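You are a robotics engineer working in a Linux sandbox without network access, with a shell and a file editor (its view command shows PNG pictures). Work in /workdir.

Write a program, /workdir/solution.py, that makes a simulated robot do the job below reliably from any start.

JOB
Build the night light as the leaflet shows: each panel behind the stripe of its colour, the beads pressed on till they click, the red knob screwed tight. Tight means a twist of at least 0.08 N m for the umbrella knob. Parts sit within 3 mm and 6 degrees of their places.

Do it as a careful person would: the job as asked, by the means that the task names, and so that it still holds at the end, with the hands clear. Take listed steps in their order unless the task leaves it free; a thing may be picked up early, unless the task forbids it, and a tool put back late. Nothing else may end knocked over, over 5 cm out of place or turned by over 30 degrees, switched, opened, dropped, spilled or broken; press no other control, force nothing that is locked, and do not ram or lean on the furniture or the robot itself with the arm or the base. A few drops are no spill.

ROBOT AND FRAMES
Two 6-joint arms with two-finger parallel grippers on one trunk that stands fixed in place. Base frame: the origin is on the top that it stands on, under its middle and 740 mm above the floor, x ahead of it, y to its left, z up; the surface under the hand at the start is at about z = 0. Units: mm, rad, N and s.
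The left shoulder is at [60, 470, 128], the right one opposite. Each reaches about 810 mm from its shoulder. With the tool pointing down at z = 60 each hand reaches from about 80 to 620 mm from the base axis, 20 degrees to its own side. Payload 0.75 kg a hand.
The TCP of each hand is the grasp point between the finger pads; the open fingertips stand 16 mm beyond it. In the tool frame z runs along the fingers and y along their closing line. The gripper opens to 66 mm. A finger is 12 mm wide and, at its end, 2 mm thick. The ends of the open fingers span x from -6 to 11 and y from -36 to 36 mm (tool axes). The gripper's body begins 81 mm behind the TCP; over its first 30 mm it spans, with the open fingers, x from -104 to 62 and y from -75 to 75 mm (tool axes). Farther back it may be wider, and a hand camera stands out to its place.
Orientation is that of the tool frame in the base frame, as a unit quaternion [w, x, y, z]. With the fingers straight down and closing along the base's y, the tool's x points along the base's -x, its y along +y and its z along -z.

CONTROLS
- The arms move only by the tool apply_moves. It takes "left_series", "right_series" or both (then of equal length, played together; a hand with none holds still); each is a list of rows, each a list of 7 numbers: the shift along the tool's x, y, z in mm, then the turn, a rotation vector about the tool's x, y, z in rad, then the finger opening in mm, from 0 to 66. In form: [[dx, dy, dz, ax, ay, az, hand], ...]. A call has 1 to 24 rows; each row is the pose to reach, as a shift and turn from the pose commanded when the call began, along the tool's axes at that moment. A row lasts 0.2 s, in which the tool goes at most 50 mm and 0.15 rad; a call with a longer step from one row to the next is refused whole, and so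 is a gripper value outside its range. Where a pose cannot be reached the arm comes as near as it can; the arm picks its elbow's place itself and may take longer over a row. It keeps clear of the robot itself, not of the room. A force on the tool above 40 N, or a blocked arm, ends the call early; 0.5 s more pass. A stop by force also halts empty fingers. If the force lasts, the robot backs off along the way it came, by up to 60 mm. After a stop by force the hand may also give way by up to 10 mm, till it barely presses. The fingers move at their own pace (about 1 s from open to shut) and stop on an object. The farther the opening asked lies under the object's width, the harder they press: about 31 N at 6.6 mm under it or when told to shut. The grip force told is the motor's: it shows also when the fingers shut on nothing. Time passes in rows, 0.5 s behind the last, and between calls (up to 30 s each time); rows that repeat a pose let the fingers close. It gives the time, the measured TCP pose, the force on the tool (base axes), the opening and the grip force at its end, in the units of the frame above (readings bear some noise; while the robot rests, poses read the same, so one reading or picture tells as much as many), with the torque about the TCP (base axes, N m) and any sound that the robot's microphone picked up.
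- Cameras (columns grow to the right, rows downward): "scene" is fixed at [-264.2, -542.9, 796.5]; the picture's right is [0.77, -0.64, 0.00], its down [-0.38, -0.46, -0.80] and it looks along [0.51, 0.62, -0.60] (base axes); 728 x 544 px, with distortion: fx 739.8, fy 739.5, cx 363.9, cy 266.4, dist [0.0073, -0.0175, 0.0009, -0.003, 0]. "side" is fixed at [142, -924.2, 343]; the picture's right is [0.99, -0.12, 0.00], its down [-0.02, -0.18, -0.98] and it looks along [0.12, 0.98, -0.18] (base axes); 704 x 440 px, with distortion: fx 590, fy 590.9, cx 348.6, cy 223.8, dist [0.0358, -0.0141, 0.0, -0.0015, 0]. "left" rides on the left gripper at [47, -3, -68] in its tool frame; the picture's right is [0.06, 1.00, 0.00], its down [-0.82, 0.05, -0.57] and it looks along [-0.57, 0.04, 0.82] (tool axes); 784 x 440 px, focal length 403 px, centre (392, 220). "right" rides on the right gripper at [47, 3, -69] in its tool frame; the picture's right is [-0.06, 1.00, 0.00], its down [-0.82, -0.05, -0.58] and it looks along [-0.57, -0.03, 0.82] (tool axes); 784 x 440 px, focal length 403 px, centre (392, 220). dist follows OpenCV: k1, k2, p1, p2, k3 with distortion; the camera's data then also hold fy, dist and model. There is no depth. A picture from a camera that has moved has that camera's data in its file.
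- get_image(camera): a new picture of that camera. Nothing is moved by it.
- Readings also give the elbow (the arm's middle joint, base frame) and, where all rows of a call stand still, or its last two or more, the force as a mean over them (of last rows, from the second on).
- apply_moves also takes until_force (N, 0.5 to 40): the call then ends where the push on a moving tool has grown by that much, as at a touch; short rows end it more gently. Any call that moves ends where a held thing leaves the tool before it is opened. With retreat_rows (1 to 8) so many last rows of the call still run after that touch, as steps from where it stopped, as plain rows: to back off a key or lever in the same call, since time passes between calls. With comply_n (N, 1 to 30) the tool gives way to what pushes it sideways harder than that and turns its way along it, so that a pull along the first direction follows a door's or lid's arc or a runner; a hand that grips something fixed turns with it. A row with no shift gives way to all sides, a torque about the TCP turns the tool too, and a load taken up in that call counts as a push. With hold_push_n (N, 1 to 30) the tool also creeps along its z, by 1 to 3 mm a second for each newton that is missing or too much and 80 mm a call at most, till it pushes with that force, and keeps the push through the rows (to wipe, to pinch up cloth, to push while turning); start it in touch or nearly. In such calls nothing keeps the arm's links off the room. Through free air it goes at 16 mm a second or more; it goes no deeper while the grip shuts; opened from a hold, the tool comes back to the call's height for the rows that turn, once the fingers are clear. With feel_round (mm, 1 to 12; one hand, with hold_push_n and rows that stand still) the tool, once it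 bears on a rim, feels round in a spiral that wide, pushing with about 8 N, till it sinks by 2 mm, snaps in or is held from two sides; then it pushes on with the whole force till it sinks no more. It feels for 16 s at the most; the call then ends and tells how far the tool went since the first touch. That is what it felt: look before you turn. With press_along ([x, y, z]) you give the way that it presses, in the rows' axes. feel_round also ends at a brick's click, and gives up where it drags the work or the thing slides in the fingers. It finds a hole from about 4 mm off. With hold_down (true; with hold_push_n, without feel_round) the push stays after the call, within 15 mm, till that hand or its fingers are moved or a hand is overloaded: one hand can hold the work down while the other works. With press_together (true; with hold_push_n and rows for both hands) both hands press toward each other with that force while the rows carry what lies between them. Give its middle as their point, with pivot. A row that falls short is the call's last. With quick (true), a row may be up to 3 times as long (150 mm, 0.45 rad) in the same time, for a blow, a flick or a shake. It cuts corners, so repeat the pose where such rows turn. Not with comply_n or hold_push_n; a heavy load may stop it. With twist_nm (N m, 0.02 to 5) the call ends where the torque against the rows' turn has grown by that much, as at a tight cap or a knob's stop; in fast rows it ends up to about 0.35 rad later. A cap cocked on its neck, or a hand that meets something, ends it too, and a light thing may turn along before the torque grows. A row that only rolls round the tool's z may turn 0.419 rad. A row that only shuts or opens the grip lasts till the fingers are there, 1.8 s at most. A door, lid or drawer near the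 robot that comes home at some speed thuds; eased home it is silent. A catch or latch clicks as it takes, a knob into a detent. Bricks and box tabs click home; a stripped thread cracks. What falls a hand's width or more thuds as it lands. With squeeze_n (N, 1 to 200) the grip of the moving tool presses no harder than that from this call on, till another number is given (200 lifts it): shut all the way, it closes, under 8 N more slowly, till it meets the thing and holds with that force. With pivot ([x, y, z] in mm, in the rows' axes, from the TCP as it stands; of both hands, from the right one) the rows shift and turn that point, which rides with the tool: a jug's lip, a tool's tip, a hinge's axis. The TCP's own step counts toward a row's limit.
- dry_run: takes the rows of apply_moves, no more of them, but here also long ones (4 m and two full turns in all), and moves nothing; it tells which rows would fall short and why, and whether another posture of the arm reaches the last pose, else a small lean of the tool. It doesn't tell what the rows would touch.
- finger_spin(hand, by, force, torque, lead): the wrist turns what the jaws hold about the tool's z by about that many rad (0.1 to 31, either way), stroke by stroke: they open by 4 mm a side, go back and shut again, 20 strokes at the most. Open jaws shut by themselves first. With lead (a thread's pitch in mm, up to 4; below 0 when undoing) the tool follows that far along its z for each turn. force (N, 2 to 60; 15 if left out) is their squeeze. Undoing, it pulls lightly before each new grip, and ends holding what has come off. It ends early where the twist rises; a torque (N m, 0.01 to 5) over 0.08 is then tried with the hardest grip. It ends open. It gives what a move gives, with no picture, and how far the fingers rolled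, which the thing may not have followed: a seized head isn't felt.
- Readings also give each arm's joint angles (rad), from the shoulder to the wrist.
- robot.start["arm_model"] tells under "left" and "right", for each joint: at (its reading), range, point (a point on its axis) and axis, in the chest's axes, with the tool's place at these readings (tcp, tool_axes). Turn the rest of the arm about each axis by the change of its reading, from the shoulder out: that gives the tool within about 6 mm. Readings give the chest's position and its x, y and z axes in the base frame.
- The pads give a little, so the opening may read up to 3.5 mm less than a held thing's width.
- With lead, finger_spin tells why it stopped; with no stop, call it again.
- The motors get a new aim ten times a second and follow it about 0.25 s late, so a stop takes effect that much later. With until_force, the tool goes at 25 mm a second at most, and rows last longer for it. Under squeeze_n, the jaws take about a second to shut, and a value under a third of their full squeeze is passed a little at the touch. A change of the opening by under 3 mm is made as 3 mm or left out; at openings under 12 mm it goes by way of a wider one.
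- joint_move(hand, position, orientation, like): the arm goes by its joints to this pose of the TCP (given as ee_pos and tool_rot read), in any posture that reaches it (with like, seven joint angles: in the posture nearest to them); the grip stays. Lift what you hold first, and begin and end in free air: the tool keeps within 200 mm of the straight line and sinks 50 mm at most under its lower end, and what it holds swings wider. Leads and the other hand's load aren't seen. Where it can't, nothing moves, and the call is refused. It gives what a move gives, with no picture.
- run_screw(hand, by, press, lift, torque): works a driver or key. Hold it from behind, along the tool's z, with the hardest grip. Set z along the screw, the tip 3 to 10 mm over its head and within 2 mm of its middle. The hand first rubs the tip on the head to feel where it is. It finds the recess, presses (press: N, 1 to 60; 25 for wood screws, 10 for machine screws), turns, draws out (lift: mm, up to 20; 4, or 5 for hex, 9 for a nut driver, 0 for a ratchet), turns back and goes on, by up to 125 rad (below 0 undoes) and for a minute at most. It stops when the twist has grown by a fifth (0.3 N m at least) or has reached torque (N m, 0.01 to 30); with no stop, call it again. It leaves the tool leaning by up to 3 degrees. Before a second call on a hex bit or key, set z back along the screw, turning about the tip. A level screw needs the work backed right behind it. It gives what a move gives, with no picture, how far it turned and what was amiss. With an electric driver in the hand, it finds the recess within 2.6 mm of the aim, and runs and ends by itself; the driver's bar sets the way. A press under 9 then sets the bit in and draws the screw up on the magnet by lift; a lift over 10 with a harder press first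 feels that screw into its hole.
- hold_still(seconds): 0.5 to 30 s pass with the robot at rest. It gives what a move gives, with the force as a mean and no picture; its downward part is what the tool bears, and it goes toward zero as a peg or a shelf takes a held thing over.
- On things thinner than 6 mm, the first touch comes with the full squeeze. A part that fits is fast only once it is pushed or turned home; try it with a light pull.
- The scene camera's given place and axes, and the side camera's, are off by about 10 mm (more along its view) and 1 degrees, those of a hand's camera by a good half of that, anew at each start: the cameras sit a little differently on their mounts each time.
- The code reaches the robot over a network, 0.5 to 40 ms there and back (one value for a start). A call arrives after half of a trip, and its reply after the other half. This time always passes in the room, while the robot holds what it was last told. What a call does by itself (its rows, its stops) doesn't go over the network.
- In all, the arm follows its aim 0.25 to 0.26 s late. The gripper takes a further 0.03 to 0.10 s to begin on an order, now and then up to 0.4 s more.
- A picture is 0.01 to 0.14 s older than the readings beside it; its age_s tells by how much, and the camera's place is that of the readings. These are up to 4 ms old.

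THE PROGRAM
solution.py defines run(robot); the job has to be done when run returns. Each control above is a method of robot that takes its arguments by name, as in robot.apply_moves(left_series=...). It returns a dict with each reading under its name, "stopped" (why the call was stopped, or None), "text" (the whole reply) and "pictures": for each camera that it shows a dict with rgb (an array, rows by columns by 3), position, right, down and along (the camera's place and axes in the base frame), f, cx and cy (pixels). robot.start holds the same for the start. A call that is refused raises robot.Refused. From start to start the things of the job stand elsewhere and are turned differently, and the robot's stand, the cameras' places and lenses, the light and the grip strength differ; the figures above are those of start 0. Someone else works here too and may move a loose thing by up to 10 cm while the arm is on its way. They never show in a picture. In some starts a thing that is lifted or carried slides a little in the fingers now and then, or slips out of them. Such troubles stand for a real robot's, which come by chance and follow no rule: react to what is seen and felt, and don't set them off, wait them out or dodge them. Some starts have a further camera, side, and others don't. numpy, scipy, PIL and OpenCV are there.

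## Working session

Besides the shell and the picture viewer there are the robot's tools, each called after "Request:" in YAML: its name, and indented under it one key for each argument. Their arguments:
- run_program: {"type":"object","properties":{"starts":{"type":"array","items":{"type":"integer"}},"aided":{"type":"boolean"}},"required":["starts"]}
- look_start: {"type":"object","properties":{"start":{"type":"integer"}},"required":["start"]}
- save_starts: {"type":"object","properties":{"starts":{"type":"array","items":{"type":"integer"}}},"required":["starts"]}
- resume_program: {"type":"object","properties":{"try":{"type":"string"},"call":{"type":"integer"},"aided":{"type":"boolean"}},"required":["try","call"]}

Start 0 reads:
time_s: 0.0
left_ee_pos: [323.6, 494.4, 279.8]
left_tool_rot: [-0.007, 0.0, 1.0, 0.0]
left_contact_force: [0.5, 0.0, 0.0]
left_moment: [0.02, 0.0, -0.02]
left_finger_gap: 66.0
left_gripper_force: 0.1
left_joint angles: [-0.091, -0.29, 0.0, 1.703, -0.002, 1.744, -0.093]
left_elbow: [30.9, 466.9, 433.0]
right_ee_pos: [395.8, -470.0, 203.3]
right_tool_rot: [-0.007, -0.002, 1.0, -0.001]
right_contact_force: [-0.1, -0.3, -0.2]
right_moment: [-0.03, 0.01, 0.0]
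right_finger_gap: 66.0
right_gripper_force: 0.1
right_joint angles: [0.002, -0.065, 0.0, 1.73, -0.002, 1.491, -0.003]
right_elbow: [100.0, -470.0, 431.0]
chest position: [-0.1, -0.0, 127.9]
chest axes: [[1.0, 0.0, 0.0], [0.0, 1.0, 0.0], [0.0, 0.0, 1.0]]
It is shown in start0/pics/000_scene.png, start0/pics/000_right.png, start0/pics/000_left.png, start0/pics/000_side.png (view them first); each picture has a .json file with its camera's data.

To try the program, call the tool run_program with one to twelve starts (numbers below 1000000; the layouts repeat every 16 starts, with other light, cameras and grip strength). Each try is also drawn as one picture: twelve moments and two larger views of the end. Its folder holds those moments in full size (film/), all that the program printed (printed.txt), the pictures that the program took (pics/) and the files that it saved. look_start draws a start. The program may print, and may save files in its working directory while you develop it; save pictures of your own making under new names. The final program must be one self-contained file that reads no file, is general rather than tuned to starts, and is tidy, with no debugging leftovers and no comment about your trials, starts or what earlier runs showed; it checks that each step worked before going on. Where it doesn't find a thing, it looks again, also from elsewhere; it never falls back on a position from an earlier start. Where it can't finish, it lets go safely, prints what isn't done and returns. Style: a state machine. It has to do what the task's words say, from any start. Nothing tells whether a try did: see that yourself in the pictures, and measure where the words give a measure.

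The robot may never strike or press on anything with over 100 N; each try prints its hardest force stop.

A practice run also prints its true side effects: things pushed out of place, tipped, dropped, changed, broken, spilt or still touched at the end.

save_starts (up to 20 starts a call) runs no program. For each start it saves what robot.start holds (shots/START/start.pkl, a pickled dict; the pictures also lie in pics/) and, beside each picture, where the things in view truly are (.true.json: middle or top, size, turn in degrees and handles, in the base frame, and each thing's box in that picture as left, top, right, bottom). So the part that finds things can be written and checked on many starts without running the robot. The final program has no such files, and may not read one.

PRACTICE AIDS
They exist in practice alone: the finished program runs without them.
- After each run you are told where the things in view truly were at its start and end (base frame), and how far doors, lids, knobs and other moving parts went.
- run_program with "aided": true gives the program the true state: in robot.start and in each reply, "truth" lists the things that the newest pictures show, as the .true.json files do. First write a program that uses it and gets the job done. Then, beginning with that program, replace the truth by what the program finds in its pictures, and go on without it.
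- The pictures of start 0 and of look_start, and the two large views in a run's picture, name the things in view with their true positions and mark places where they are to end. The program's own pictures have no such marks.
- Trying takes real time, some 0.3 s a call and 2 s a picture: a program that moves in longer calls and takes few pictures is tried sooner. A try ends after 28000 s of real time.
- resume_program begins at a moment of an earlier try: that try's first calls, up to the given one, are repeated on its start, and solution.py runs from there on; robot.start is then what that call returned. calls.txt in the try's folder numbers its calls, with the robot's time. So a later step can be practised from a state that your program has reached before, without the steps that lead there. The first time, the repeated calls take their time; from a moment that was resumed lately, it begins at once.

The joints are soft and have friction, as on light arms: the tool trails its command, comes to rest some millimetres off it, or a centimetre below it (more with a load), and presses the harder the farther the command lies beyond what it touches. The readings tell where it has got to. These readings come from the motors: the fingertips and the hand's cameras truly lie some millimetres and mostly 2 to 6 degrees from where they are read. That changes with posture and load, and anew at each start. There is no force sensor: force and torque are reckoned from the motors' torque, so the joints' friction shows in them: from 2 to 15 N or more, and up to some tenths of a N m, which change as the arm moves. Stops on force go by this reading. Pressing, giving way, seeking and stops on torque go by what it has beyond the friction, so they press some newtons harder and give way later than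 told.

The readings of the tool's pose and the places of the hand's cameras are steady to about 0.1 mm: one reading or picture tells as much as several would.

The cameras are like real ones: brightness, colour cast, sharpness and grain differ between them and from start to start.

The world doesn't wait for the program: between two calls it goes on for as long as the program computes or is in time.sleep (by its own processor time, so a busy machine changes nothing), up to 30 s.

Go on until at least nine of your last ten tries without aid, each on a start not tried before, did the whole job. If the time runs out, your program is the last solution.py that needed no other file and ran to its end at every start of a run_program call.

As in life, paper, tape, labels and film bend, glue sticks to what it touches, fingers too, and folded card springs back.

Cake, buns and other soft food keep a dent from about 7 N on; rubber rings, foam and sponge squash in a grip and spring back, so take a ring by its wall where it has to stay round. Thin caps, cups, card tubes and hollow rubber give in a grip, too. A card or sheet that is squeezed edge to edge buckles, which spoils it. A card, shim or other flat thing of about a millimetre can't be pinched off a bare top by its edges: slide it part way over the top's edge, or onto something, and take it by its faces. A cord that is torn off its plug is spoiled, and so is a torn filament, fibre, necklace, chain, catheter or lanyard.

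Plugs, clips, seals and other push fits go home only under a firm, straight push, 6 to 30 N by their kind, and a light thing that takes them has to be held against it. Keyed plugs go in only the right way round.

```bash
cd /workdir; ls -laR . | head -50; for f in start0/pics/*.json; do echo $f; cat $f; echo; done; nproc; free -g; python3 -c "import sys, cv2, numpy, scipy; print(sys.version, cv2.__version__, numpy.__version__, scipy.__version__)"; pip list 2>/dev/null
```

```text
.:
total 16
drwxr-xr-x  4 agent agent 4096 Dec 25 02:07 .
drwxr-xr-x 22 root  root  4096 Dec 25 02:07 ..
drwxr-xr-x  2 agent agent 4096 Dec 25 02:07 pics
drwxr-xr-x  3 agent agent 4096 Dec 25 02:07 start0

./pics:
total 8
drwxr-xr-x 2 agent agent 4096 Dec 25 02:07 .
drwxr-xr-x 4 agent agent 4096 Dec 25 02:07 ..

./start0:
total 12
drwxr-xr-x 3 agent agent 4096 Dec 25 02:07 .
drwxr-xr-x 4 agent agent 4096 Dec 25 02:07 ..
drwxr-xr-x 2 agent agent 4096 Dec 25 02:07 pics

./start0/pics:
total 1804
drwxr-xr-x 2 agent agent   4096 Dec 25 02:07 .
drwxr-xr-x 3 agent agent   4096 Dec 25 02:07 ..
-rw-r--r-- 1 agent agent    192 Jan  1  1970 000_left.json
-rw-r--r-- 1 agent agent 422178 Jan  1  1970 000_left.png
-rw-r--r-- 1 agent agent    195 Jan  1  1970 000_right.json
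-rw-r--r-- 1 agent agent 400578 Jan  1  1970 000_right.png
-rw-r--r-- 1 agent agent    275 Jan  1  1970 000_scene.json
-rw-r--r-- 1 agent agent 564310 Jan  1  1970 000_scene.png
-rw-r--r-- 1 agent agent    272 Jan  1  1970 000_side.json
-rw-r--r-- 1 agent agent 428720 Jan  1  1970 000_side.png
start0/pics/000_left.json
{"position": [277.1, 491.5, 349.7], "right": [-0.061, 0.9981, 0.0024], "down": [0.8248, 0.049, 0.5634], "along": [0.5622, 0.0364, -0.8262], "f": 403.4, "cx": 392.0, "cy": 220.0, "age_s": 0.03}
start0/pics/000_right.json
{"position": [348.8, -467.4, 272.3], "right": [0.0548, 0.9985, -0.0026], "down": [0.8247, -0.0437, 0.564], "along": [0.563, -0.033, -0.8258], "f": 403.4, "cx": 392.0, "cy": 220.0, "age_s": 0.027}
start0/pics/000_scene.json
{"position": [-264.2, -542.9, 796.5], "right": [0.7698, -0.6383, 0.0], "down": [-0.3813, -0.4599, -0.8019], "along": [0.5118, 0.6173, -0.5974], "f": 739.8, "cx": 363.9, "cy": 266.4, "fy": 739.5, "dist": [0.0073, -0.0175, 0.0009, -0.003, 0], "model": "radial", "age_s": 0.018}
start0/pics/000_side.json
{"position": [142.0, -924.2, 343.0], "right": [0.9927, -0.1204, 0.0], "down": [-0.0213, -0.1755, -0.9843], "along": [0.1185, 0.9771, -0.1767], "f": 590.0, "cx": 348.6, "cy": 223.8, "fy": 590.9, "dist": [0.0358, -0.0141, 0.0, -0.0015, 0], "model": "radial", "age_s": 0.023}
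2
               total        used        free      shared  buff/cache   available
Mem:               3           0           3           0           0           3
Swap:              0           0           0
3.13.15 (main, Aug  5 2026, 12:25:43) [GCC 15.3.0] 4.12.0 2.3.5 1.16.1
```

View /workdir/start0/pics/000_scene.png

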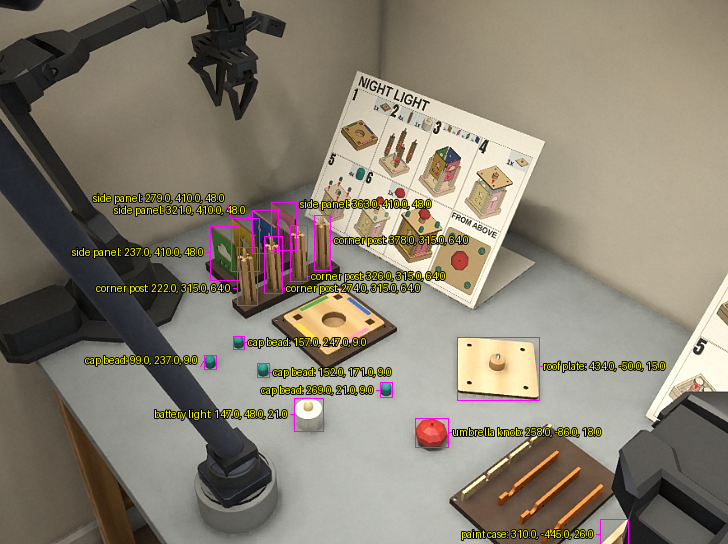

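View /workdir/start0/pics/000_right.png

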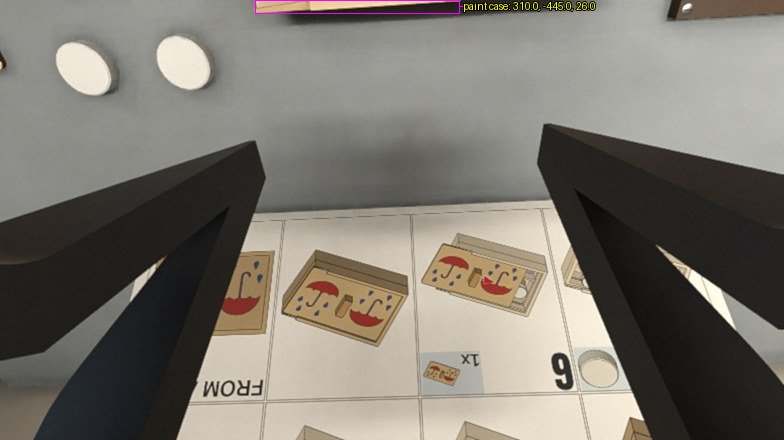

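View /workdir/start0/pics/000_left.png

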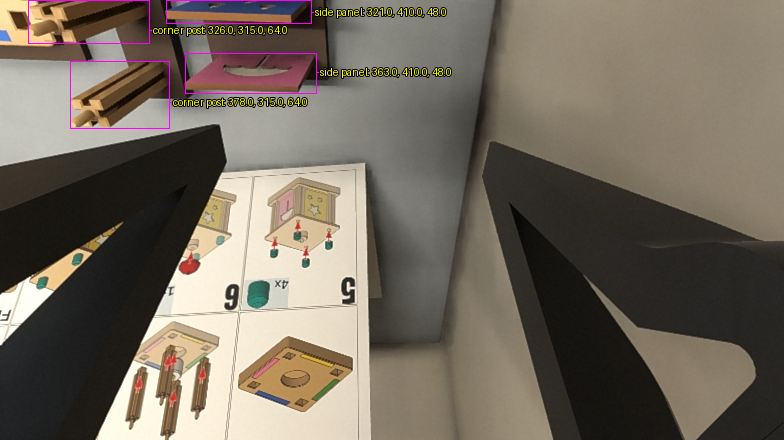

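View /workdir/start0/pics/000_side.png

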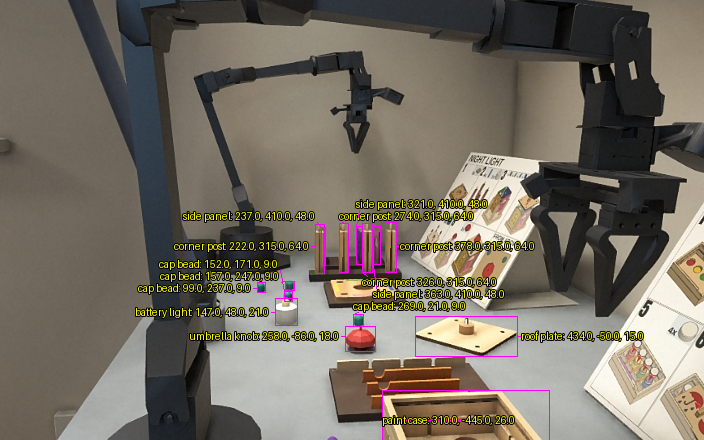

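Request:
save_starts:
  starts: [0,1,2,3,4,5,6,7,8,9,10,11,12,13,14,15,16,17,18,19]

```text
shots/0: start.pkl, pics/000_scene.true.json, pics/000_right.true.json, pics/000_left.true.json, pics/000_side.true.json
shots/1: start.pkl, pics/000_scene.true.json, pics/000_right.true.json, pics/000_left.true.json, pics/000_side.true.json
shots/2: start.pkl, pics/000_scene.true.json, pics/000_right.true.json, pics/000_left.true.json, pics/000_side.true.json
shots/3: start.pkl, pics/000_scene.true.json, pics/000_right.true.json, pics/000_left.true.json, pics/000_side.true.json
shots/4: start.pkl, pics/000_scene.true.json, pics/000_right.true.json, pics/000_left.true.json, pics/000_side.true.json
shots/5: start.pkl, pics/000_scene.true.json, pics/000_right.true.json, pics/000_left.true.json, pics/000_side.true.json
shots/6: start.pkl, pics/000_scene.true.json, pics/000_right.true.json, pics/000_left.true.json, pics/000_side.true.json
shots/7: start.pkl, pics/000_scene.true.json, pics/000_right.true.json, pics/000_left.true.json, pics/000_side.true.json
shots/8: start.pkl, pics/000_scene.true.json, pics/000_right.true.json, pics/000_left.true.json, pics/000_side.true.json
shots/9: start.pkl, pics/000_scene.true.json, pics/000_right.true.json, pics/000_left.true.json, pics/000_side.true.json
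shots/10: start.pkl, pics/000_scene.true.json, pics/000_right.true.json, pics/000_left.true.json, pics/000_side.true.json
shots/11: start.pkl, pics/000_scene.true.json, pics/000_right.true.json, pics/000_left.true.json, pics/000_side.true.json
shots/12: start.pkl, pics/000_scene.true.json, pics/000_right.true.json, pics/000_left.true.json, pics/000_side.true.json
shots/13: start.pkl, pics/000_scene.true.json, pics/000_right.true.json, pics/000_left.true.json, pics/000_side.true.json
shots/14: start.pkl, pics/000_scene.true.json, pics/000_right.true.json, pics/000_left.true.json, pics/000_side.true.json
shots/15: start.pkl, pics/000_scene.true.json, pics/000_right.true.json, pics/000_left.true.json, pics/000_side.true.json
shots/16: start.pkl, pics/000_scene.true.json, pics/000_right.true.json, pics/000_left.true.json, pics/000_side.true.json
shots/17: start.pkl, pics/000_scene.true.json, pics/000_right.true.json, pics/000_left.true.json, pics/000_side.true.json
shots/18: start.pkl, pics/000_scene.true.json, pics/000_right.true.json, pics/000_left.true.json, pics/000_side.true.json
shots/19: start.pkl, pics/000_scene.true.json, pics/000_right.true.json, pics/000_left.true.json, pics/000_side.true.json
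```

```bash
cd /workdir; ls -R shots/0; for f in shots/0/pics/*.true.json; do echo $f; cat $f; echo; done; python3 -c "
import pickle
d=pickle.load(open('shots/0/start.pkl','rb'))
for k,v in d.items():
    if k=='pictures':
        for c,p in v.items(): print(c,{a:(b if a!='rgb' else b.shape) for a,b in p.items()})
    else: print(k,':',v)
"
```

```text
shots/0:
pics
start.pkl

shots/0/pics:
000_left.json
000_left.png
000_left.true.json
000_right.json
000_right.png
000_right.true.json
000_scene.json
000_scene.png
000_scene.true.json
000_side.json
000_side.png
000_side.true.json
shots/0/pics/000_left.true.json
{"time_s": 0.0, "things": [{"name": "battery light", "centre": [147.0, 48.0, 21.0], "size": [38.0, 38.0, 41.0], "yaw": -29.0, "tilt": 0, "foot_top_z": [0.0, 41.0]}, {"name": "corner post", "centre": [222.0, 315.0, 64.0], "size": [18.0, 18.0, 119.0], "yaw": -90.0, "tilt": 0, "foot_top_z": [4.0, 123.0]}, {"name": "corner post", "centre": [274.0, 315.0, 64.0], "size": [18.0, 18.0, 119.0], "yaw": -90.0, "tilt": 0, "foot_top_z": [4.0, 123.0]}, {"name": "corner post", "centre": [326.0, 315.0, 64.0], "size": [18.0, 18.0, 119.0], "yaw": -90.0, "tilt": 0, "foot_top_z": [4.0, 123.0], "box": [28, 0, 149, 43]}, {"name": "corner post", "centre": [378.0, 315.0, 64.0], "size": [18.0, 18.0, 119.0], "yaw": -90.0, "tilt": 0, "foot_top_z": [4.0, 123.0], "box": [70, 61, 169, 128]}, {"name": "side panel", "centre": [321.0, 410.0, 48.0], "size": [73.0, 4.0, 89.0], "yaw": -90.0, "tilt": 0, "foot_top_z": [3.0, 92.0], "box": [166, 0, 311, 23]}, {"name": "side panel", "centre": [237.0, 410.0, 48.0], "size": [73.0, 4.0, 89.0], "yaw": -90.0, "tilt": 0, "foot_top_z": [3.0, 92.0]}, {"name": "side panel", "centre": [363.0, 410.0, 48.0], "size": [73.0, 4.0, 89.0], "yaw": -90.0, "tilt": 0, "foot_top_z":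 [3.0, 92.0], "box": [185, 53, 316, 93]}, {"name": "side panel", "centre": [279.0, 410.0, 48.0], "size": [73.0, 4.0, 89.0], "yaw": -90.0, "tilt": 0, "foot_top_z": [3.0, 92.0]}, {"name": "roof plate", "centre": [434.0, -50.0, 15.0], "size": [120.0, 120.0, 30.0], "yaw": 43.0, "tilt": 0, "foot_top_z": [0.0, 30.0]}, {"name": "cap bead", "centre": [99.0, 237.0, 9.0], "size": [16.0, 16.0, 17.0], "yaw": -3.0, "tilt": 0, "foot_top_z": [0.0, 17.0]}, {"name": "cap bead", "centre": [157.0, 247.0, 9.0], "size": [16.0, 16.0, 17.0], "yaw": -117.0, "tilt": 0, "foot_top_z": [0.0, 17.0]}, {"name": "cap bead", "centre": [152.0, 171.0, 9.0], "size": [16.0, 16.0, 17.0], "yaw": -55.0, "tilt": 0, "foot_top_z": [0.0, 17.0]}, {"name": "cap bead", "centre": [269.0, 21.0, 9.0], "size": [16.0, 16.0, 17.0], "yaw": -111.0, "tilt": 0, "foot_top_z": [0.0, 17.0]}, {"name": "umbrella knob", "centre": [258.0, -86.0, 18.0], "size": [46.0, 46.0, 35.0], "yaw": -98.0, "tilt": 0, "foot_top_z": [0.0, 35.0]}, {"name": "paint case", "centre": [310.0, -445.0, 26.0], "size": [190.0, 130.0, 53.0], "yaw": -90.0, "tilt": 0, "foot_top_z": [0.0, 53.0]}]}
shots/0/pics/000_right.true.json
{"time_s": 0.0, "things": [{"name": "battery light", "centre": [147.0, 48.0, 21.0], "size": [38.0, 38.0, 41.0], "yaw": -29.0, "tilt": 0, "foot_top_z": [0.0, 41.0]}, {"name": "corner post", "centre": [222.0, 315.0, 64.0], "size": [18.0, 18.0, 119.0], "yaw": -90.0, "tilt": 0, "foot_top_z": [4.0, 123.0]}, {"name": "corner post", "centre": [274.0, 315.0, 64.0], "size": [18.0, 18.0, 119.0], "yaw": -90.0, "tilt": 0, "foot_top_z": [4.0, 123.0]}, {"name": "corner post", "centre": [326.0, 315.0, 64.0], "size": [18.0, 18.0, 119.0], "yaw": -90.0, "tilt": 0, "foot_top_z": [4.0, 123.0]}, {"name": "corner post", "centre": [378.0, 315.0, 64.0], "size":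 [18.0, 18.0, 119.0], "yaw": -90.0, "tilt": 0, "foot_top_z": [4.0, 123.0]}, {"name": "side panel", "centre": [321.0, 410.0, 48.0], "size": [73.0, 4.0, 89.0], "yaw": -90.0, "tilt": 0, "foot_top_z": [3.0, 92.0]}, {"name": "side panel", "centre": [237.0, 410.0, 48.0], "size": [73.0, 4.0, 89.0], "yaw": -90.0, "tilt": 0, "foot_top_z": [3.0, 92.0]}, {"name": "side panel", "centre": [363.0, 410.0, 48.0], "size": [73.0, 4.0, 89.0], "yaw": -90.0, "tilt": 0, "foot_top_z": [3.0, 92.0]}, {"name": "side panel", "centre": [279.0, 410.0, 48.0], "size": [73.0, 4.0, 89.0], "yaw": -90.0, "tilt": 0, "foot_top_z": [3.0, 92.0]}, {"name": "roof plate", "centre": [434.0, -50.0, 15.0], "size": [120.0, 120.0, 30.0], "yaw": 43.0, "tilt": 0, "foot_top_z": [0.0, 30.0]}, {"name": "cap bead", "centre": [99.0, 237.0, 9.0], "size": [16.0, 16.0, 17.0], "yaw": -3.0, "tilt": 0, "foot_top_z": [0.0, 17.0]}, {"name": "cap bead", "centre": [157.0, 247.0, 9.0], "size": [16.0, 16.0, 17.0], "yaw": -117.0, "tilt": 0, "foot_top_z": [0.0, 17.0]}, {"name": "cap bead", "centre": [152.0, 171.0, 9.0], "size": [16.0, 16.0, 17.0], "yaw": -55.0, "tilt": 0, "foot_top_z": [0.0, 17.0]}, {"name": "cap bead", "centre": [269.0, 21.0, 9.0], "size": [16.0, 16.0, 17.0], "yaw": -111.0, "tilt": 0, "foot_top_z": [0.0, 17.0]}, {"name": "umbrella knob", "centre": [258.0, -86.0, 18.0], "size": [46.0, 46.0, 35.0], "yaw": -98.0, "tilt": 0, "foot_top_z": [0.0, 35.0]}, {"name": "paint case", "centre": [310.0, -445.0, 26.0], "size": [190.0, 130.0, 53.0], "yaw": -90.0, "tilt": 0, "foot_top_z": [0.0, 53.0], "box": [255, 0, 459, 13]}]}
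shots/0/pics/000_scene.true.json
{"time_s": 0.0, "things": [{"name": "battery light", "centre": [147.0, 48.0, 21.0], "size": [38.0, 38.0, 41.0], "yaw": -29.0, "tilt": 0, "foot_top_z": [0.0, 41.0], "box": [294, 398, 323, 431]}, {"name": "corner post", "centre": [222.0, 315.0, 64.0], "size": [18.0, 18.0, 119.0], "yaw": -90.0, "tilt": 0, "foot_top_z": [4.0, 123.0], "box": [237, 247, 257, 305]}, {"name": "corner post", "centre": [274.0, 315.0, 64.0], "size": [18.0, 18.0, 119.0], "yaw": -90.0, "tilt": 0, "foot_top_z": [4.0, 123.0], "box": [264, 236, 282, 293]}, {"name": "corner post", "centre": [326.0, 315.0, 64.0], "size": [18.0, 18.0, 119.0], "yaw": -90.0, "tilt": 0, "foot_top_z": [4.0, 123.0], "box": [290, 225, 307, 281]}, {"name": "corner post", "centre": [378.0, 315.0, 64.0], "size": [18.0, 18.0, 119.0], "yaw": -90.0, "tilt": 0, "foot_top_z": [4.0, 123.0], "box": [314, 215, 330, 270]}, {"name": "side panel", "centre": [321.0, 410.0, 48.0], "size": [73.0, 4.0, 89.0], "yaw": -90.0, "tilt": 0, "foot_top_z": [3.0, 92.0], "box": [252, 210, 278, 253]}, {"name": "side panel", "centre": [237.0, 410.0, 48.0], "size": [73.0, 4.0, 89.0], "yaw": -90.0, "tilt": 0, "foot_top_z": [3.0, 92.0], "box": [210, 226, 239, 280]}, {"name": "side panel", "centre": [363.0, 410.0, 48.0], "size": [73.0, 4.0, 89.0], "yaw": -90.0, "tilt": 0, "foot_top_z": [3.0, 92.0], "box": [271, 202, 296, 250]}, {"name": "side panel", "centre": [279.0, 410.0, 48.0], "size": [73.0, 4.0, 89.0], "yaw": -90.0, "tilt": 0, "foot_top_z": [3.0, 92.0], "box": [231, 218, 259, 271]}, {"name": "roof plate", "centre": [434.0, -50.0, 15.0], "size": [120.0, 120.0, 30.0], "yaw": 43.0, "tilt": 0, "foot_top_z": [0.0, 30.0], "box": [457, 337, 539, 400]}, {"name": "cap bead", "centre": [99.0, 237.0, 9.0], "size": [16.0, 16.0, 17.0], "yaw":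 -3.0, "tilt": 0, "foot_top_z": [0.0, 17.0], "box": [204, 355, 216, 369]}, {"name": "cap bead", "centre": [157.0, 247.0, 9.0], "size": [16.0, 16.0, 17.0], "yaw": -117.0, "tilt": 0, "foot_top_z": [0.0, 17.0], "box": [233, 336, 244, 349]}, {"name": "cap bead", "centre": [152.0, 171.0, 9.0], "size": [16.0, 16.0, 17.0], "yaw": -55.0, "tilt": 0, "foot_top_z": [0.0, 17.0], "box": [257, 363, 269, 377]}, {"name": "cap bead", "centre": [269.0, 21.0, 9.0], "size": [16.0, 16.0, 17.0], "yaw": -111.0, "tilt": 0, "foot_top_z": [0.0, 17.0], "box": [380, 382, 392, 397]}, {"name": "umbrella knob", "centre": [258.0, -86.0, 18.0], "size": [46.0, 46.0, 35.0], "yaw": -98.0, "tilt": 0, "foot_top_z": [0.0, 35.0], "box": [415, 418, 448, 447]}, {"name": "paint case", "centre": [310.0, -445.0, 26.0], "size": [190.0, 130.0, 53.0], "yaw": -90.0, "tilt": 0, "foot_top_z": [0.0, 53.0], "box": [600, 519, 628, 546]}]}
shots/0/pics/000_side.true.json
{"time_s": 0.0, "things": [{"name": "battery light", "centre": [147.0, 48.0, 21.0], "size": [38.0, 38.0, 41.0], "yaw": -29.0, "tilt": 0, "foot_top_z": [0.0, 41.0], "box": [275, 298, 297, 325]}, {"name": "corner post", "centre": [222.0, 315.0, 64.0], "size": [18.0, 18.0, 119.0], "yaw": -90.0, "tilt": 0, "foot_top_z": [4.0, 123.0], "box": [315, 224, 324, 273]}, {"name": "corner post", "centre": [274.0, 315.0, 64.0], "size": [18.0, 18.0, 119.0], "yaw": -90.0, "tilt": 0, "foot_top_z": [4.0, 123.0], "box": [339, 223, 348, 272]}, {"name": "corner post", "centre": [326.0, 315.0, 64.0], "size": [18.0, 18.0, 119.0], "yaw": -90.0, "tilt": 0, "foot_top_z": [4.0, 123.0], "box": [362, 223, 372, 272]}, {"name": "corner post", "centre": [378.0, 315.0, 64.0], "size": [18.0, 18.0, 119.0], "yaw": -90.0, "tilt": 0, "foot_top_z": [4.0, 123.0], "box": [385, 222, 396, 272]}, {"name":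 "side panel", "centre": [321.0, 410.0, 48.0], "size": [73.0, 4.0, 89.0], "yaw": -90.0, "tilt": 0, "foot_top_z": [3.0, 92.0], "box": [356, 226, 362, 264]}, {"name": "side panel", "centre": [237.0, 410.0, 48.0], "size": [73.0, 4.0, 89.0], "yaw": -90.0, "tilt": 0, "foot_top_z": [3.0, 92.0], "box": [321, 227, 325, 265]}, {"name": "side panel", "centre": [363.0, 410.0, 48.0], "size": [73.0, 4.0, 89.0], "yaw": -90.0, "tilt": 0, "foot_top_z": [3.0, 92.0], "box": [373, 226, 380, 264]}, {"name": "side panel", "centre": [279.0, 410.0, 48.0], "size": [73.0, 4.0, 89.0], "yaw": -90.0, "tilt": 0, "foot_top_z": [3.0, 92.0]}, {"name": "roof plate", "centre": [434.0, -50.0, 15.0], "size": [120.0, 120.0, 30.0], "yaw": 43.0, "tilt": 0, "foot_top_z": [0.0, 30.0], "box": [415, 316, 517, 356]}, {"name": "cap bead", "centre": [99.0, 237.0, 9.0], "size": [16.0, 16.0, 17.0], "yaw": -3.0, "tilt": 0, "foot_top_z": [0.0, 17.0], "box": [257, 282, 265, 292]}, {"name": "cap bead", "centre": [157.0, 247.0, 9.0], "size": [16.0, 16.0, 17.0], "yaw": -117.0, "tilt": 0, "foot_top_z": [0.0, 17.0], "box": [285, 281, 294, 290]}, {"name": "cap bead", "centre": [152.0, 171.0, 9.0], "size": [16.0, 16.0, 17.0], "yaw": -55.0, "tilt": 0, "foot_top_z": [0.0, 17.0], "box": [284, 291, 292, 301]}, {"name": "cap bead", "centre": [269.0, 21.0, 9.0], "size": [16.0, 16.0, 17.0], "yaw": -111.0, "tilt": 0, "foot_top_z": [0.0, 17.0], "box": [353, 314, 363, 326]}, {"name": "umbrella knob", "centre": [258.0, -86.0, 18.0], "size": [46.0, 46.0, 35.0], "yaw": -98.0, "tilt": 0, "foot_top_z": [0.0, 35.0], "box": [345, 326, 375, 351]}, {"name": "paint case", "centre": [310.0, -445.0, 26.0], "size": [190.0, 130.0, 53.0], "yaw": -90.0, "tilt": 0, "foot_top_z": [0.0, 53.0], "box": [382, 390, 549, 449]}]}
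stopped : None
text : time_s: 0.0
left_ee_pos: [323.6, 494.4, 279.8]
left_tool_rot: [-0.007, 0.0, 1.0, 0.0]
left_contact_force: [0.5, 0.0, 0.0]
left_moment: [0.02, 0.0, -0.02]
left_finger_gap: 66.0
left_gripper_force: 0.1
left_joint angles: [-0.091, -0.29, 0.0, 1.703, -0.002, 1.744, -0.093]
left_elbow: [30.9, 466.9, 433.0]
right_ee_pos: [395.8, -470.0, 203.3]
right_tool_rot: [-0.007, -0.002, 1.0, -0.001]
right_contact_force: [-0.1, -0.3, -0.2]
right_moment: [-0.03, 0.01, 0.0]
right_finger_gap: 66.0
right_gripper_force: 0.1
right_joint angles: [0.002, -0.065, 0.0, 1.73, -0.002, 1.491, -0.003]
right_elbow: [100.0, -470.0, 431.0]
chest position: [-0.1, -0.0, 127.9]
chest axes: [[1.0, 0.0, 0.0], [0.0, 1.0, 0.0], [0.0, 0.0, 1.0]]
time_s : 0.0
left_ee_pos : [323.6, 494.4, 279.8]
left_tool_rot : [-0.007, 0.0, 1.0, 0.0]
left_contact_force : [0.5, 0.0, 0.0]
left_moment : [0.02, 0.0, -0.02]
left_finger_gap : 66.0
left_gripper_force : 0.1
left_joint angles : [-0.091, -0.29, 0.0, 1.703, -0.002, 1.744, -0.093]
left_elbow : [30.9, 466.9, 433.0]
right_ee_pos : [395.8, -470.0, 203.3]
right_tool_rot : [-0.007, -0.002, 1.0, -0.001]
right_contact_force : [-0.1, -0.3, -0.2]
right_moment : [-0.03, 0.01, 0.0]
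right_finger_gap : 66.0
right_gripper_force : 0.1
right_joint angles : [0.002, -0.065, 0.0, 1.73, -0.002, 1.491, -0.003]
right_elbow : [100.0, -470.0, 431.0]
chest position : [-0.1, -0.0, 127.9]
chest axes : [[1.0, 0.0, 0.0], [0.0, 1.0, 0.0], [0.0, 0.0, 1.0]]
scene {'position': array([-264.2, -542.9,  796.5]), 'right': array([ 0.7698, -0.6383,  0.    ]), 'down': array([-0.3813, -0.4599, -0.8019]), 'along': array([ 0.5118,  0.6173, -0.5974]), 'f': 739.8, 'cx': 363.9, 'cy': 266.4, 'fy': 739.5, 'dist': array([ 0.0073, -0.0175,  0.0009, -0.003 ,  0.    ]), 'model': 'radial', 'age_s': 0.018, 'rgb': (544, 728, 3)}
right {'position': array([ 348.8, -467.4,  272.3]), 'right': array([ 0.0548,  0.9985, -0.0026]), 'down': array([ 0.8247, -0.0437,  0.564 ]), 'along': array([ 0.563 , -0.033 , -0.8258]), 'f': 403.4, 'cx': 392.0, 'cy': 220.0, 'age_s': 0.027, 'rgb': (440, 784, 3)}
left {'position': array([277.1, 491.5, 349.7]), 'right': array([-0.061 ,  0.9981,  0.0024]), 'down': array([0.8248, 0.049 , 0.5634]), 'along': array([ 0.5622,  0.0364, -0.8262]), 'f': 403.4, 'cx': 392.0, 'cy': 220.0, 'age_s': 0.03, 'rgb': (440, 784, 3)}
side {'position': array([ 142. , -924.2,  343. ]), 'right': array([ 0.9927, -0.1204,  0.    ]), 'down': array([-0.0213, -0.1755, -0.9843]), 'along': array([ 0.1185,  0.9771, -0.1767]), 'f': 590.0, 'cx': 348.6, 'cy': 223.8, 'fy': 590.9, 'dist': array([ 0.0358, -0.0141,  0.    , -0.0015,  0.    ]), 'model': 'radial', 'age_s': 0.023, 'rgb': (440, 704, 3)}
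arm_model : {'left': {'at': [-0.09111, -0.29007, 0.0, 1.70327, -0.00227, 1.74341, -0.09198], 'range': [[-3.05433, 3.05433], [-1.81514, 1.22173], [0.0, 0.0], [0.03491, 3.10669], [-3.05433, 3.05433], [-1.8326, 2.19911], [-3.05433, 3.05433]], 'point': [[60.0, 470.0, -48.0], [60.0, 470.0, 0.0], [60.0, 470.0, 0.0], [31.4, 467.4, 304.5], [228.1, 485.4, 335.9], [326.4, 494.3, 351.6], [324.8, 494.4, 246.9]], 'axis': [[0.0, 0.0, -1.0], [-0.091, 0.9959, 0.0], [0.0, 0.0, 0.0], [-0.091, 0.9959, 0.0], [-0.9835, -0.0899, -0.1569], [-0.0913, 0.9958, 0.0022], [0.0152, -0.0008, 0.9999]], 'slides': [False, False, False, False, False, False, False], 'tcp': [323.5, 494.5, 151.9], 'tool_axes': [[-0.9999, -0.0002, 0.0144], [-0.0002, 1.0, 0.0008], [-0.0144, 0.0008, -0.9999]]}, 'right': {'at': [0.00122, -0.0651, 0.0, 1.73049, -0.00244, 1.49086, -0.00367], 'range': [[-3.05433, 3.05433], [-1.81514, 1.22173], [0.0, 0.0], [0.03491, 3.10669], [-3.05433, 3.05433], [-1.8326, 2.19911], [-3.05433, 3.05433]], 'point': [[60.0, -470.0, -48.0], [60.0, -470.0, 0.0], [60.0, -470.0, 0.0], [99.9, -469.9, 303.3], [299.0, -469.7, 284.4], [398.6, -469.6, 275.0], [397.0, -469.8, 170.2]], 'axis': [[0.0, 0.0, 1.0], [-0.0013, 1.0, 0.0], [0.0, 0.0, 0.0], [-0.0013, 1.0, 0.0], [0.9955, 0.0013, -0.0944], [-0.0015, 1.0, -0.0024], [-0.0146, -0.0024, -0.9999]], 'slides': [False, False, False, False, False, False, False], 'tcp': [395.7, -470.0, 75.2], 'tool_axes': [[-0.9999, -0.0043, 0.0138], [-0.0043, 1.0, -0.0024], [-0.0138, -0.0024, -0.9999]]}}
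```

```bash
cd /workdir; mkdir -p dev v; cat > dev/mont.py <<'E'
import pickle, cv2, numpy as np, sys
ims=[]
for s in range(20):
    d=pickle.load(open(f'shots/{s}/start.pkl','rb'))
    im=d['pictures']['scene']['rgb'][:,:,::-1].copy()
    print(s, list(d['pictures']), im.shape, d['pictures']['scene']['position'], d['pictures']['scene']['along'], d['pictures']['scene']['f'], d['pictures']['left']['f'], d['pictures']['left']['rgb'].shape, d['left_ee_pos'], d['right_ee_pos'], d['chest position'])
    im=cv2.resize(im,(728,544))
    cv2.putText(im,str(s),(10,40),0,1.4,(0,255,255),3)
    ims.append(im)
for k in range(5):
    a=ims[4*k:4*k+4]
    cv2.imwrite(f'v/m{k}.png',np.vstack([np.hstack(a[:2]),np.hstack(a[2:])]))
E
python3 dev/mont.py
```

```text
0 ['scene', 'right', 'left', 'side'] (544, 728, 3) [-264.2 -542.9  796.5] [ 0.5118  0.6173 -0.5974] 739.8 403.4 (440, 784, 3) [323.6, 494.4, 279.8] [395.8, -470.0, 203.3] [-0.1, -0.0, 127.9]
1 ['scene', 'right', 'left', 'side'] (544, 728, 3) [-429.6 -585.6  718.4] [ 0.5527  0.6685 -0.4977] 739.8 403.4 (440, 784, 3) [272.4, 403.2, 301.8] [395.4, -469.5, 203.2] [0.0, 0.1, 127.8]
2 ['scene', 'right', 'left', 'side'] (544, 728, 3) [-221.3 -542.5  891.1] [ 0.5059  0.549  -0.6654] 587.8 403.4 (440, 784, 3) [304.0, 356.9, 255.4] [395.2, -470.6, 203.5] [-0.1, 0.1, 128.0]
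3 ['scene', 'right', 'left', 'side'] (544, 728, 3) [-259.3 -723.6  656.1] [ 0.5515  0.7101 -0.4377] 602.9 403.4 (440, 784, 3) [335.0, 493.8, 292.5] [395.8, -470.3, 203.5] [-0.1, -0.1, 127.9]
4 ['scene', 'right', 'left', 'side'] (544, 728, 3) [-209.2 -650.   781.1] [ 0.4987  0.6474 -0.5763] 601.7 403.4 (440, 784, 3) [328.7, 455.0, 271.4] [395.5, -470.2, 203.3] [-0.0, 0.1, 128.0]
5 ['scene', 'right', 'left', 'side'] (544, 728, 3) [  42.5 -409.1  847. ] [ 0.2362  0.6288 -0.7409] 710.5 403.4 (440, 784, 3) [301.4, 416.3, 279.3] [288.7, 1.5, 211.4] [0.1, 0.1, 128.0]
6 ['scene', 'right', 'left', 'side'] (544, 728, 3) [ -45.  -521.8  922.5] [ 0.2781  0.636  -0.7199] 739.8 403.4 (440, 784, 3) [282.4, 309.0, 311.5] [395.6, -468.8, 203.2] [-0.0, -0.1, 127.9]
7 ['scene', 'right', 'left', 'side'] (544, 728, 3) [-289.2 -302.5  750.6] [ 0.5565  0.5354 -0.6354] 739.8 403.4 (440, 784, 3) [348.5, 416.6, 310.6] [288.9, 10.7, 210.9] [0.0, 0.1, 128.0]
8 ['scene', 'right', 'left', 'side'] (544, 728, 3) [-301.9 -572.4  784.9] [ 0.5271  0.6299 -0.5704] 739.8 403.4 (440, 784, 3) [260.1, 392.2, 328.4] [395.2, -469.1, 203.5] [-0.0, 0.2, 128.0]
9 ['scene', 'right', 'left', 'side'] (544, 728, 3) [-112.9 -729.   884.1] [ 0.3055  0.739  -0.6005] 739.8 403.4 (440, 784, 3) [389.5, 412.4, 244.4] [289.0, 4.1, 211.0] [0.2, 0.1, 128.0]
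10 ['scene', 'right', 'left', 'side'] (544, 728, 3) [-172.6 -502.1  882.1] [ 0.3693  0.6426 -0.6713] 739.8 403.4 (440, 784, 3) [322.0, 333.8, 270.7] [395.8, -471.1, 203.6] [-0.1, 0.1, 128.1]
11 ['scene', 'right', 'left', 'side'] (544, 728, 3) [-159.6 -504.3  904.1] [ 0.3552  0.6474 -0.6743] 739.8 403.4 (440, 784, 3) [315.2, 426.6, 298.3] [395.8, -469.1, 203.5] [-0.0, 0.1, 128.0]
12 ['scene', 'right', 'left', 'side'] (544, 728, 3) [  64.1 -351.   822.3] [ 0.1898  0.6141 -0.766 ] 692.7 403.4 (440, 784, 3) [306.9, 320.5, 327.4] [289.1, 5.3, 210.8] [0.1, -0.1, 128.0]
13 ['scene', 'right', 'left', 'side'] (544, 728, 3) [-254.7 -425.3  906.2] [ 0.4294  0.5936 -0.6806] 739.8 403.4 (440, 784, 3) [403.3, 434.4, 257.3] [395.5, -469.7, 203.3] [0.0, -0.0, 127.8]
14 ['scene', 'right', 'left', 'side'] (544, 728, 3) [-258.6 -478.6  852.2] [ 0.4658  0.6251 -0.6263] 739.8 403.4 (440, 784, 3) [348.1, 482.9, 321.8] [395.7, -470.3, 203.0] [0.0, 0.1, 128.1]
15 ['scene', 'right', 'left', 'side'] (544, 728, 3) [-108.6 -477.9  948. ] [ 0.3192  0.6209 -0.7159] 739.8 403.4 (440, 784, 3) [305.9, 369.7, 303.0] [395.6, -470.5, 203.7] [0.0, -0.0, 127.9]
16 ['scene', 'right', 'left', 'side'] (544, 728, 3) [-285.5 -666.8  681. ] [ 0.6078  0.629  -0.4847] 641.7 403.4 (440, 784, 3) [305.9, 332.3, 288.3] [395.9, -470.1, 203.2] [-0.0, 0.1, 128.0]
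17 ['scene', 'right', 'left', 'side'] (544, 728, 3) [-603.6 -414.7  878.6] [ 0.6406  0.5005 -0.5824] 739.8 403.4 (440, 784, 3) [320.4, 466.4, 311.2] [288.7, 9.6, 211.3] [0.0, -0.1, 128.0]
18 ['scene', 'right', 'left', 'side'] (544, 728, 3) [-175.6 -466.7  970. ] [ 0.3916  0.581  -0.7135] 739.8 403.4 (440, 784, 3) [309.2, 474.3, 283.6] [395.3, -470.5, 203.5] [-0.1, -0.0, 128.0]
19 ['scene', 'right', 'left', 'side'] (544, 728, 3) [ 299.5 -579.2  992.1] [-0.0974  0.6353 -0.7661] 739.8 403.4 (440, 784, 3) [262.3, 382.4, 306.3] [395.5, -470.4, 203.4] [0.1, 0.1, 128.1]
```

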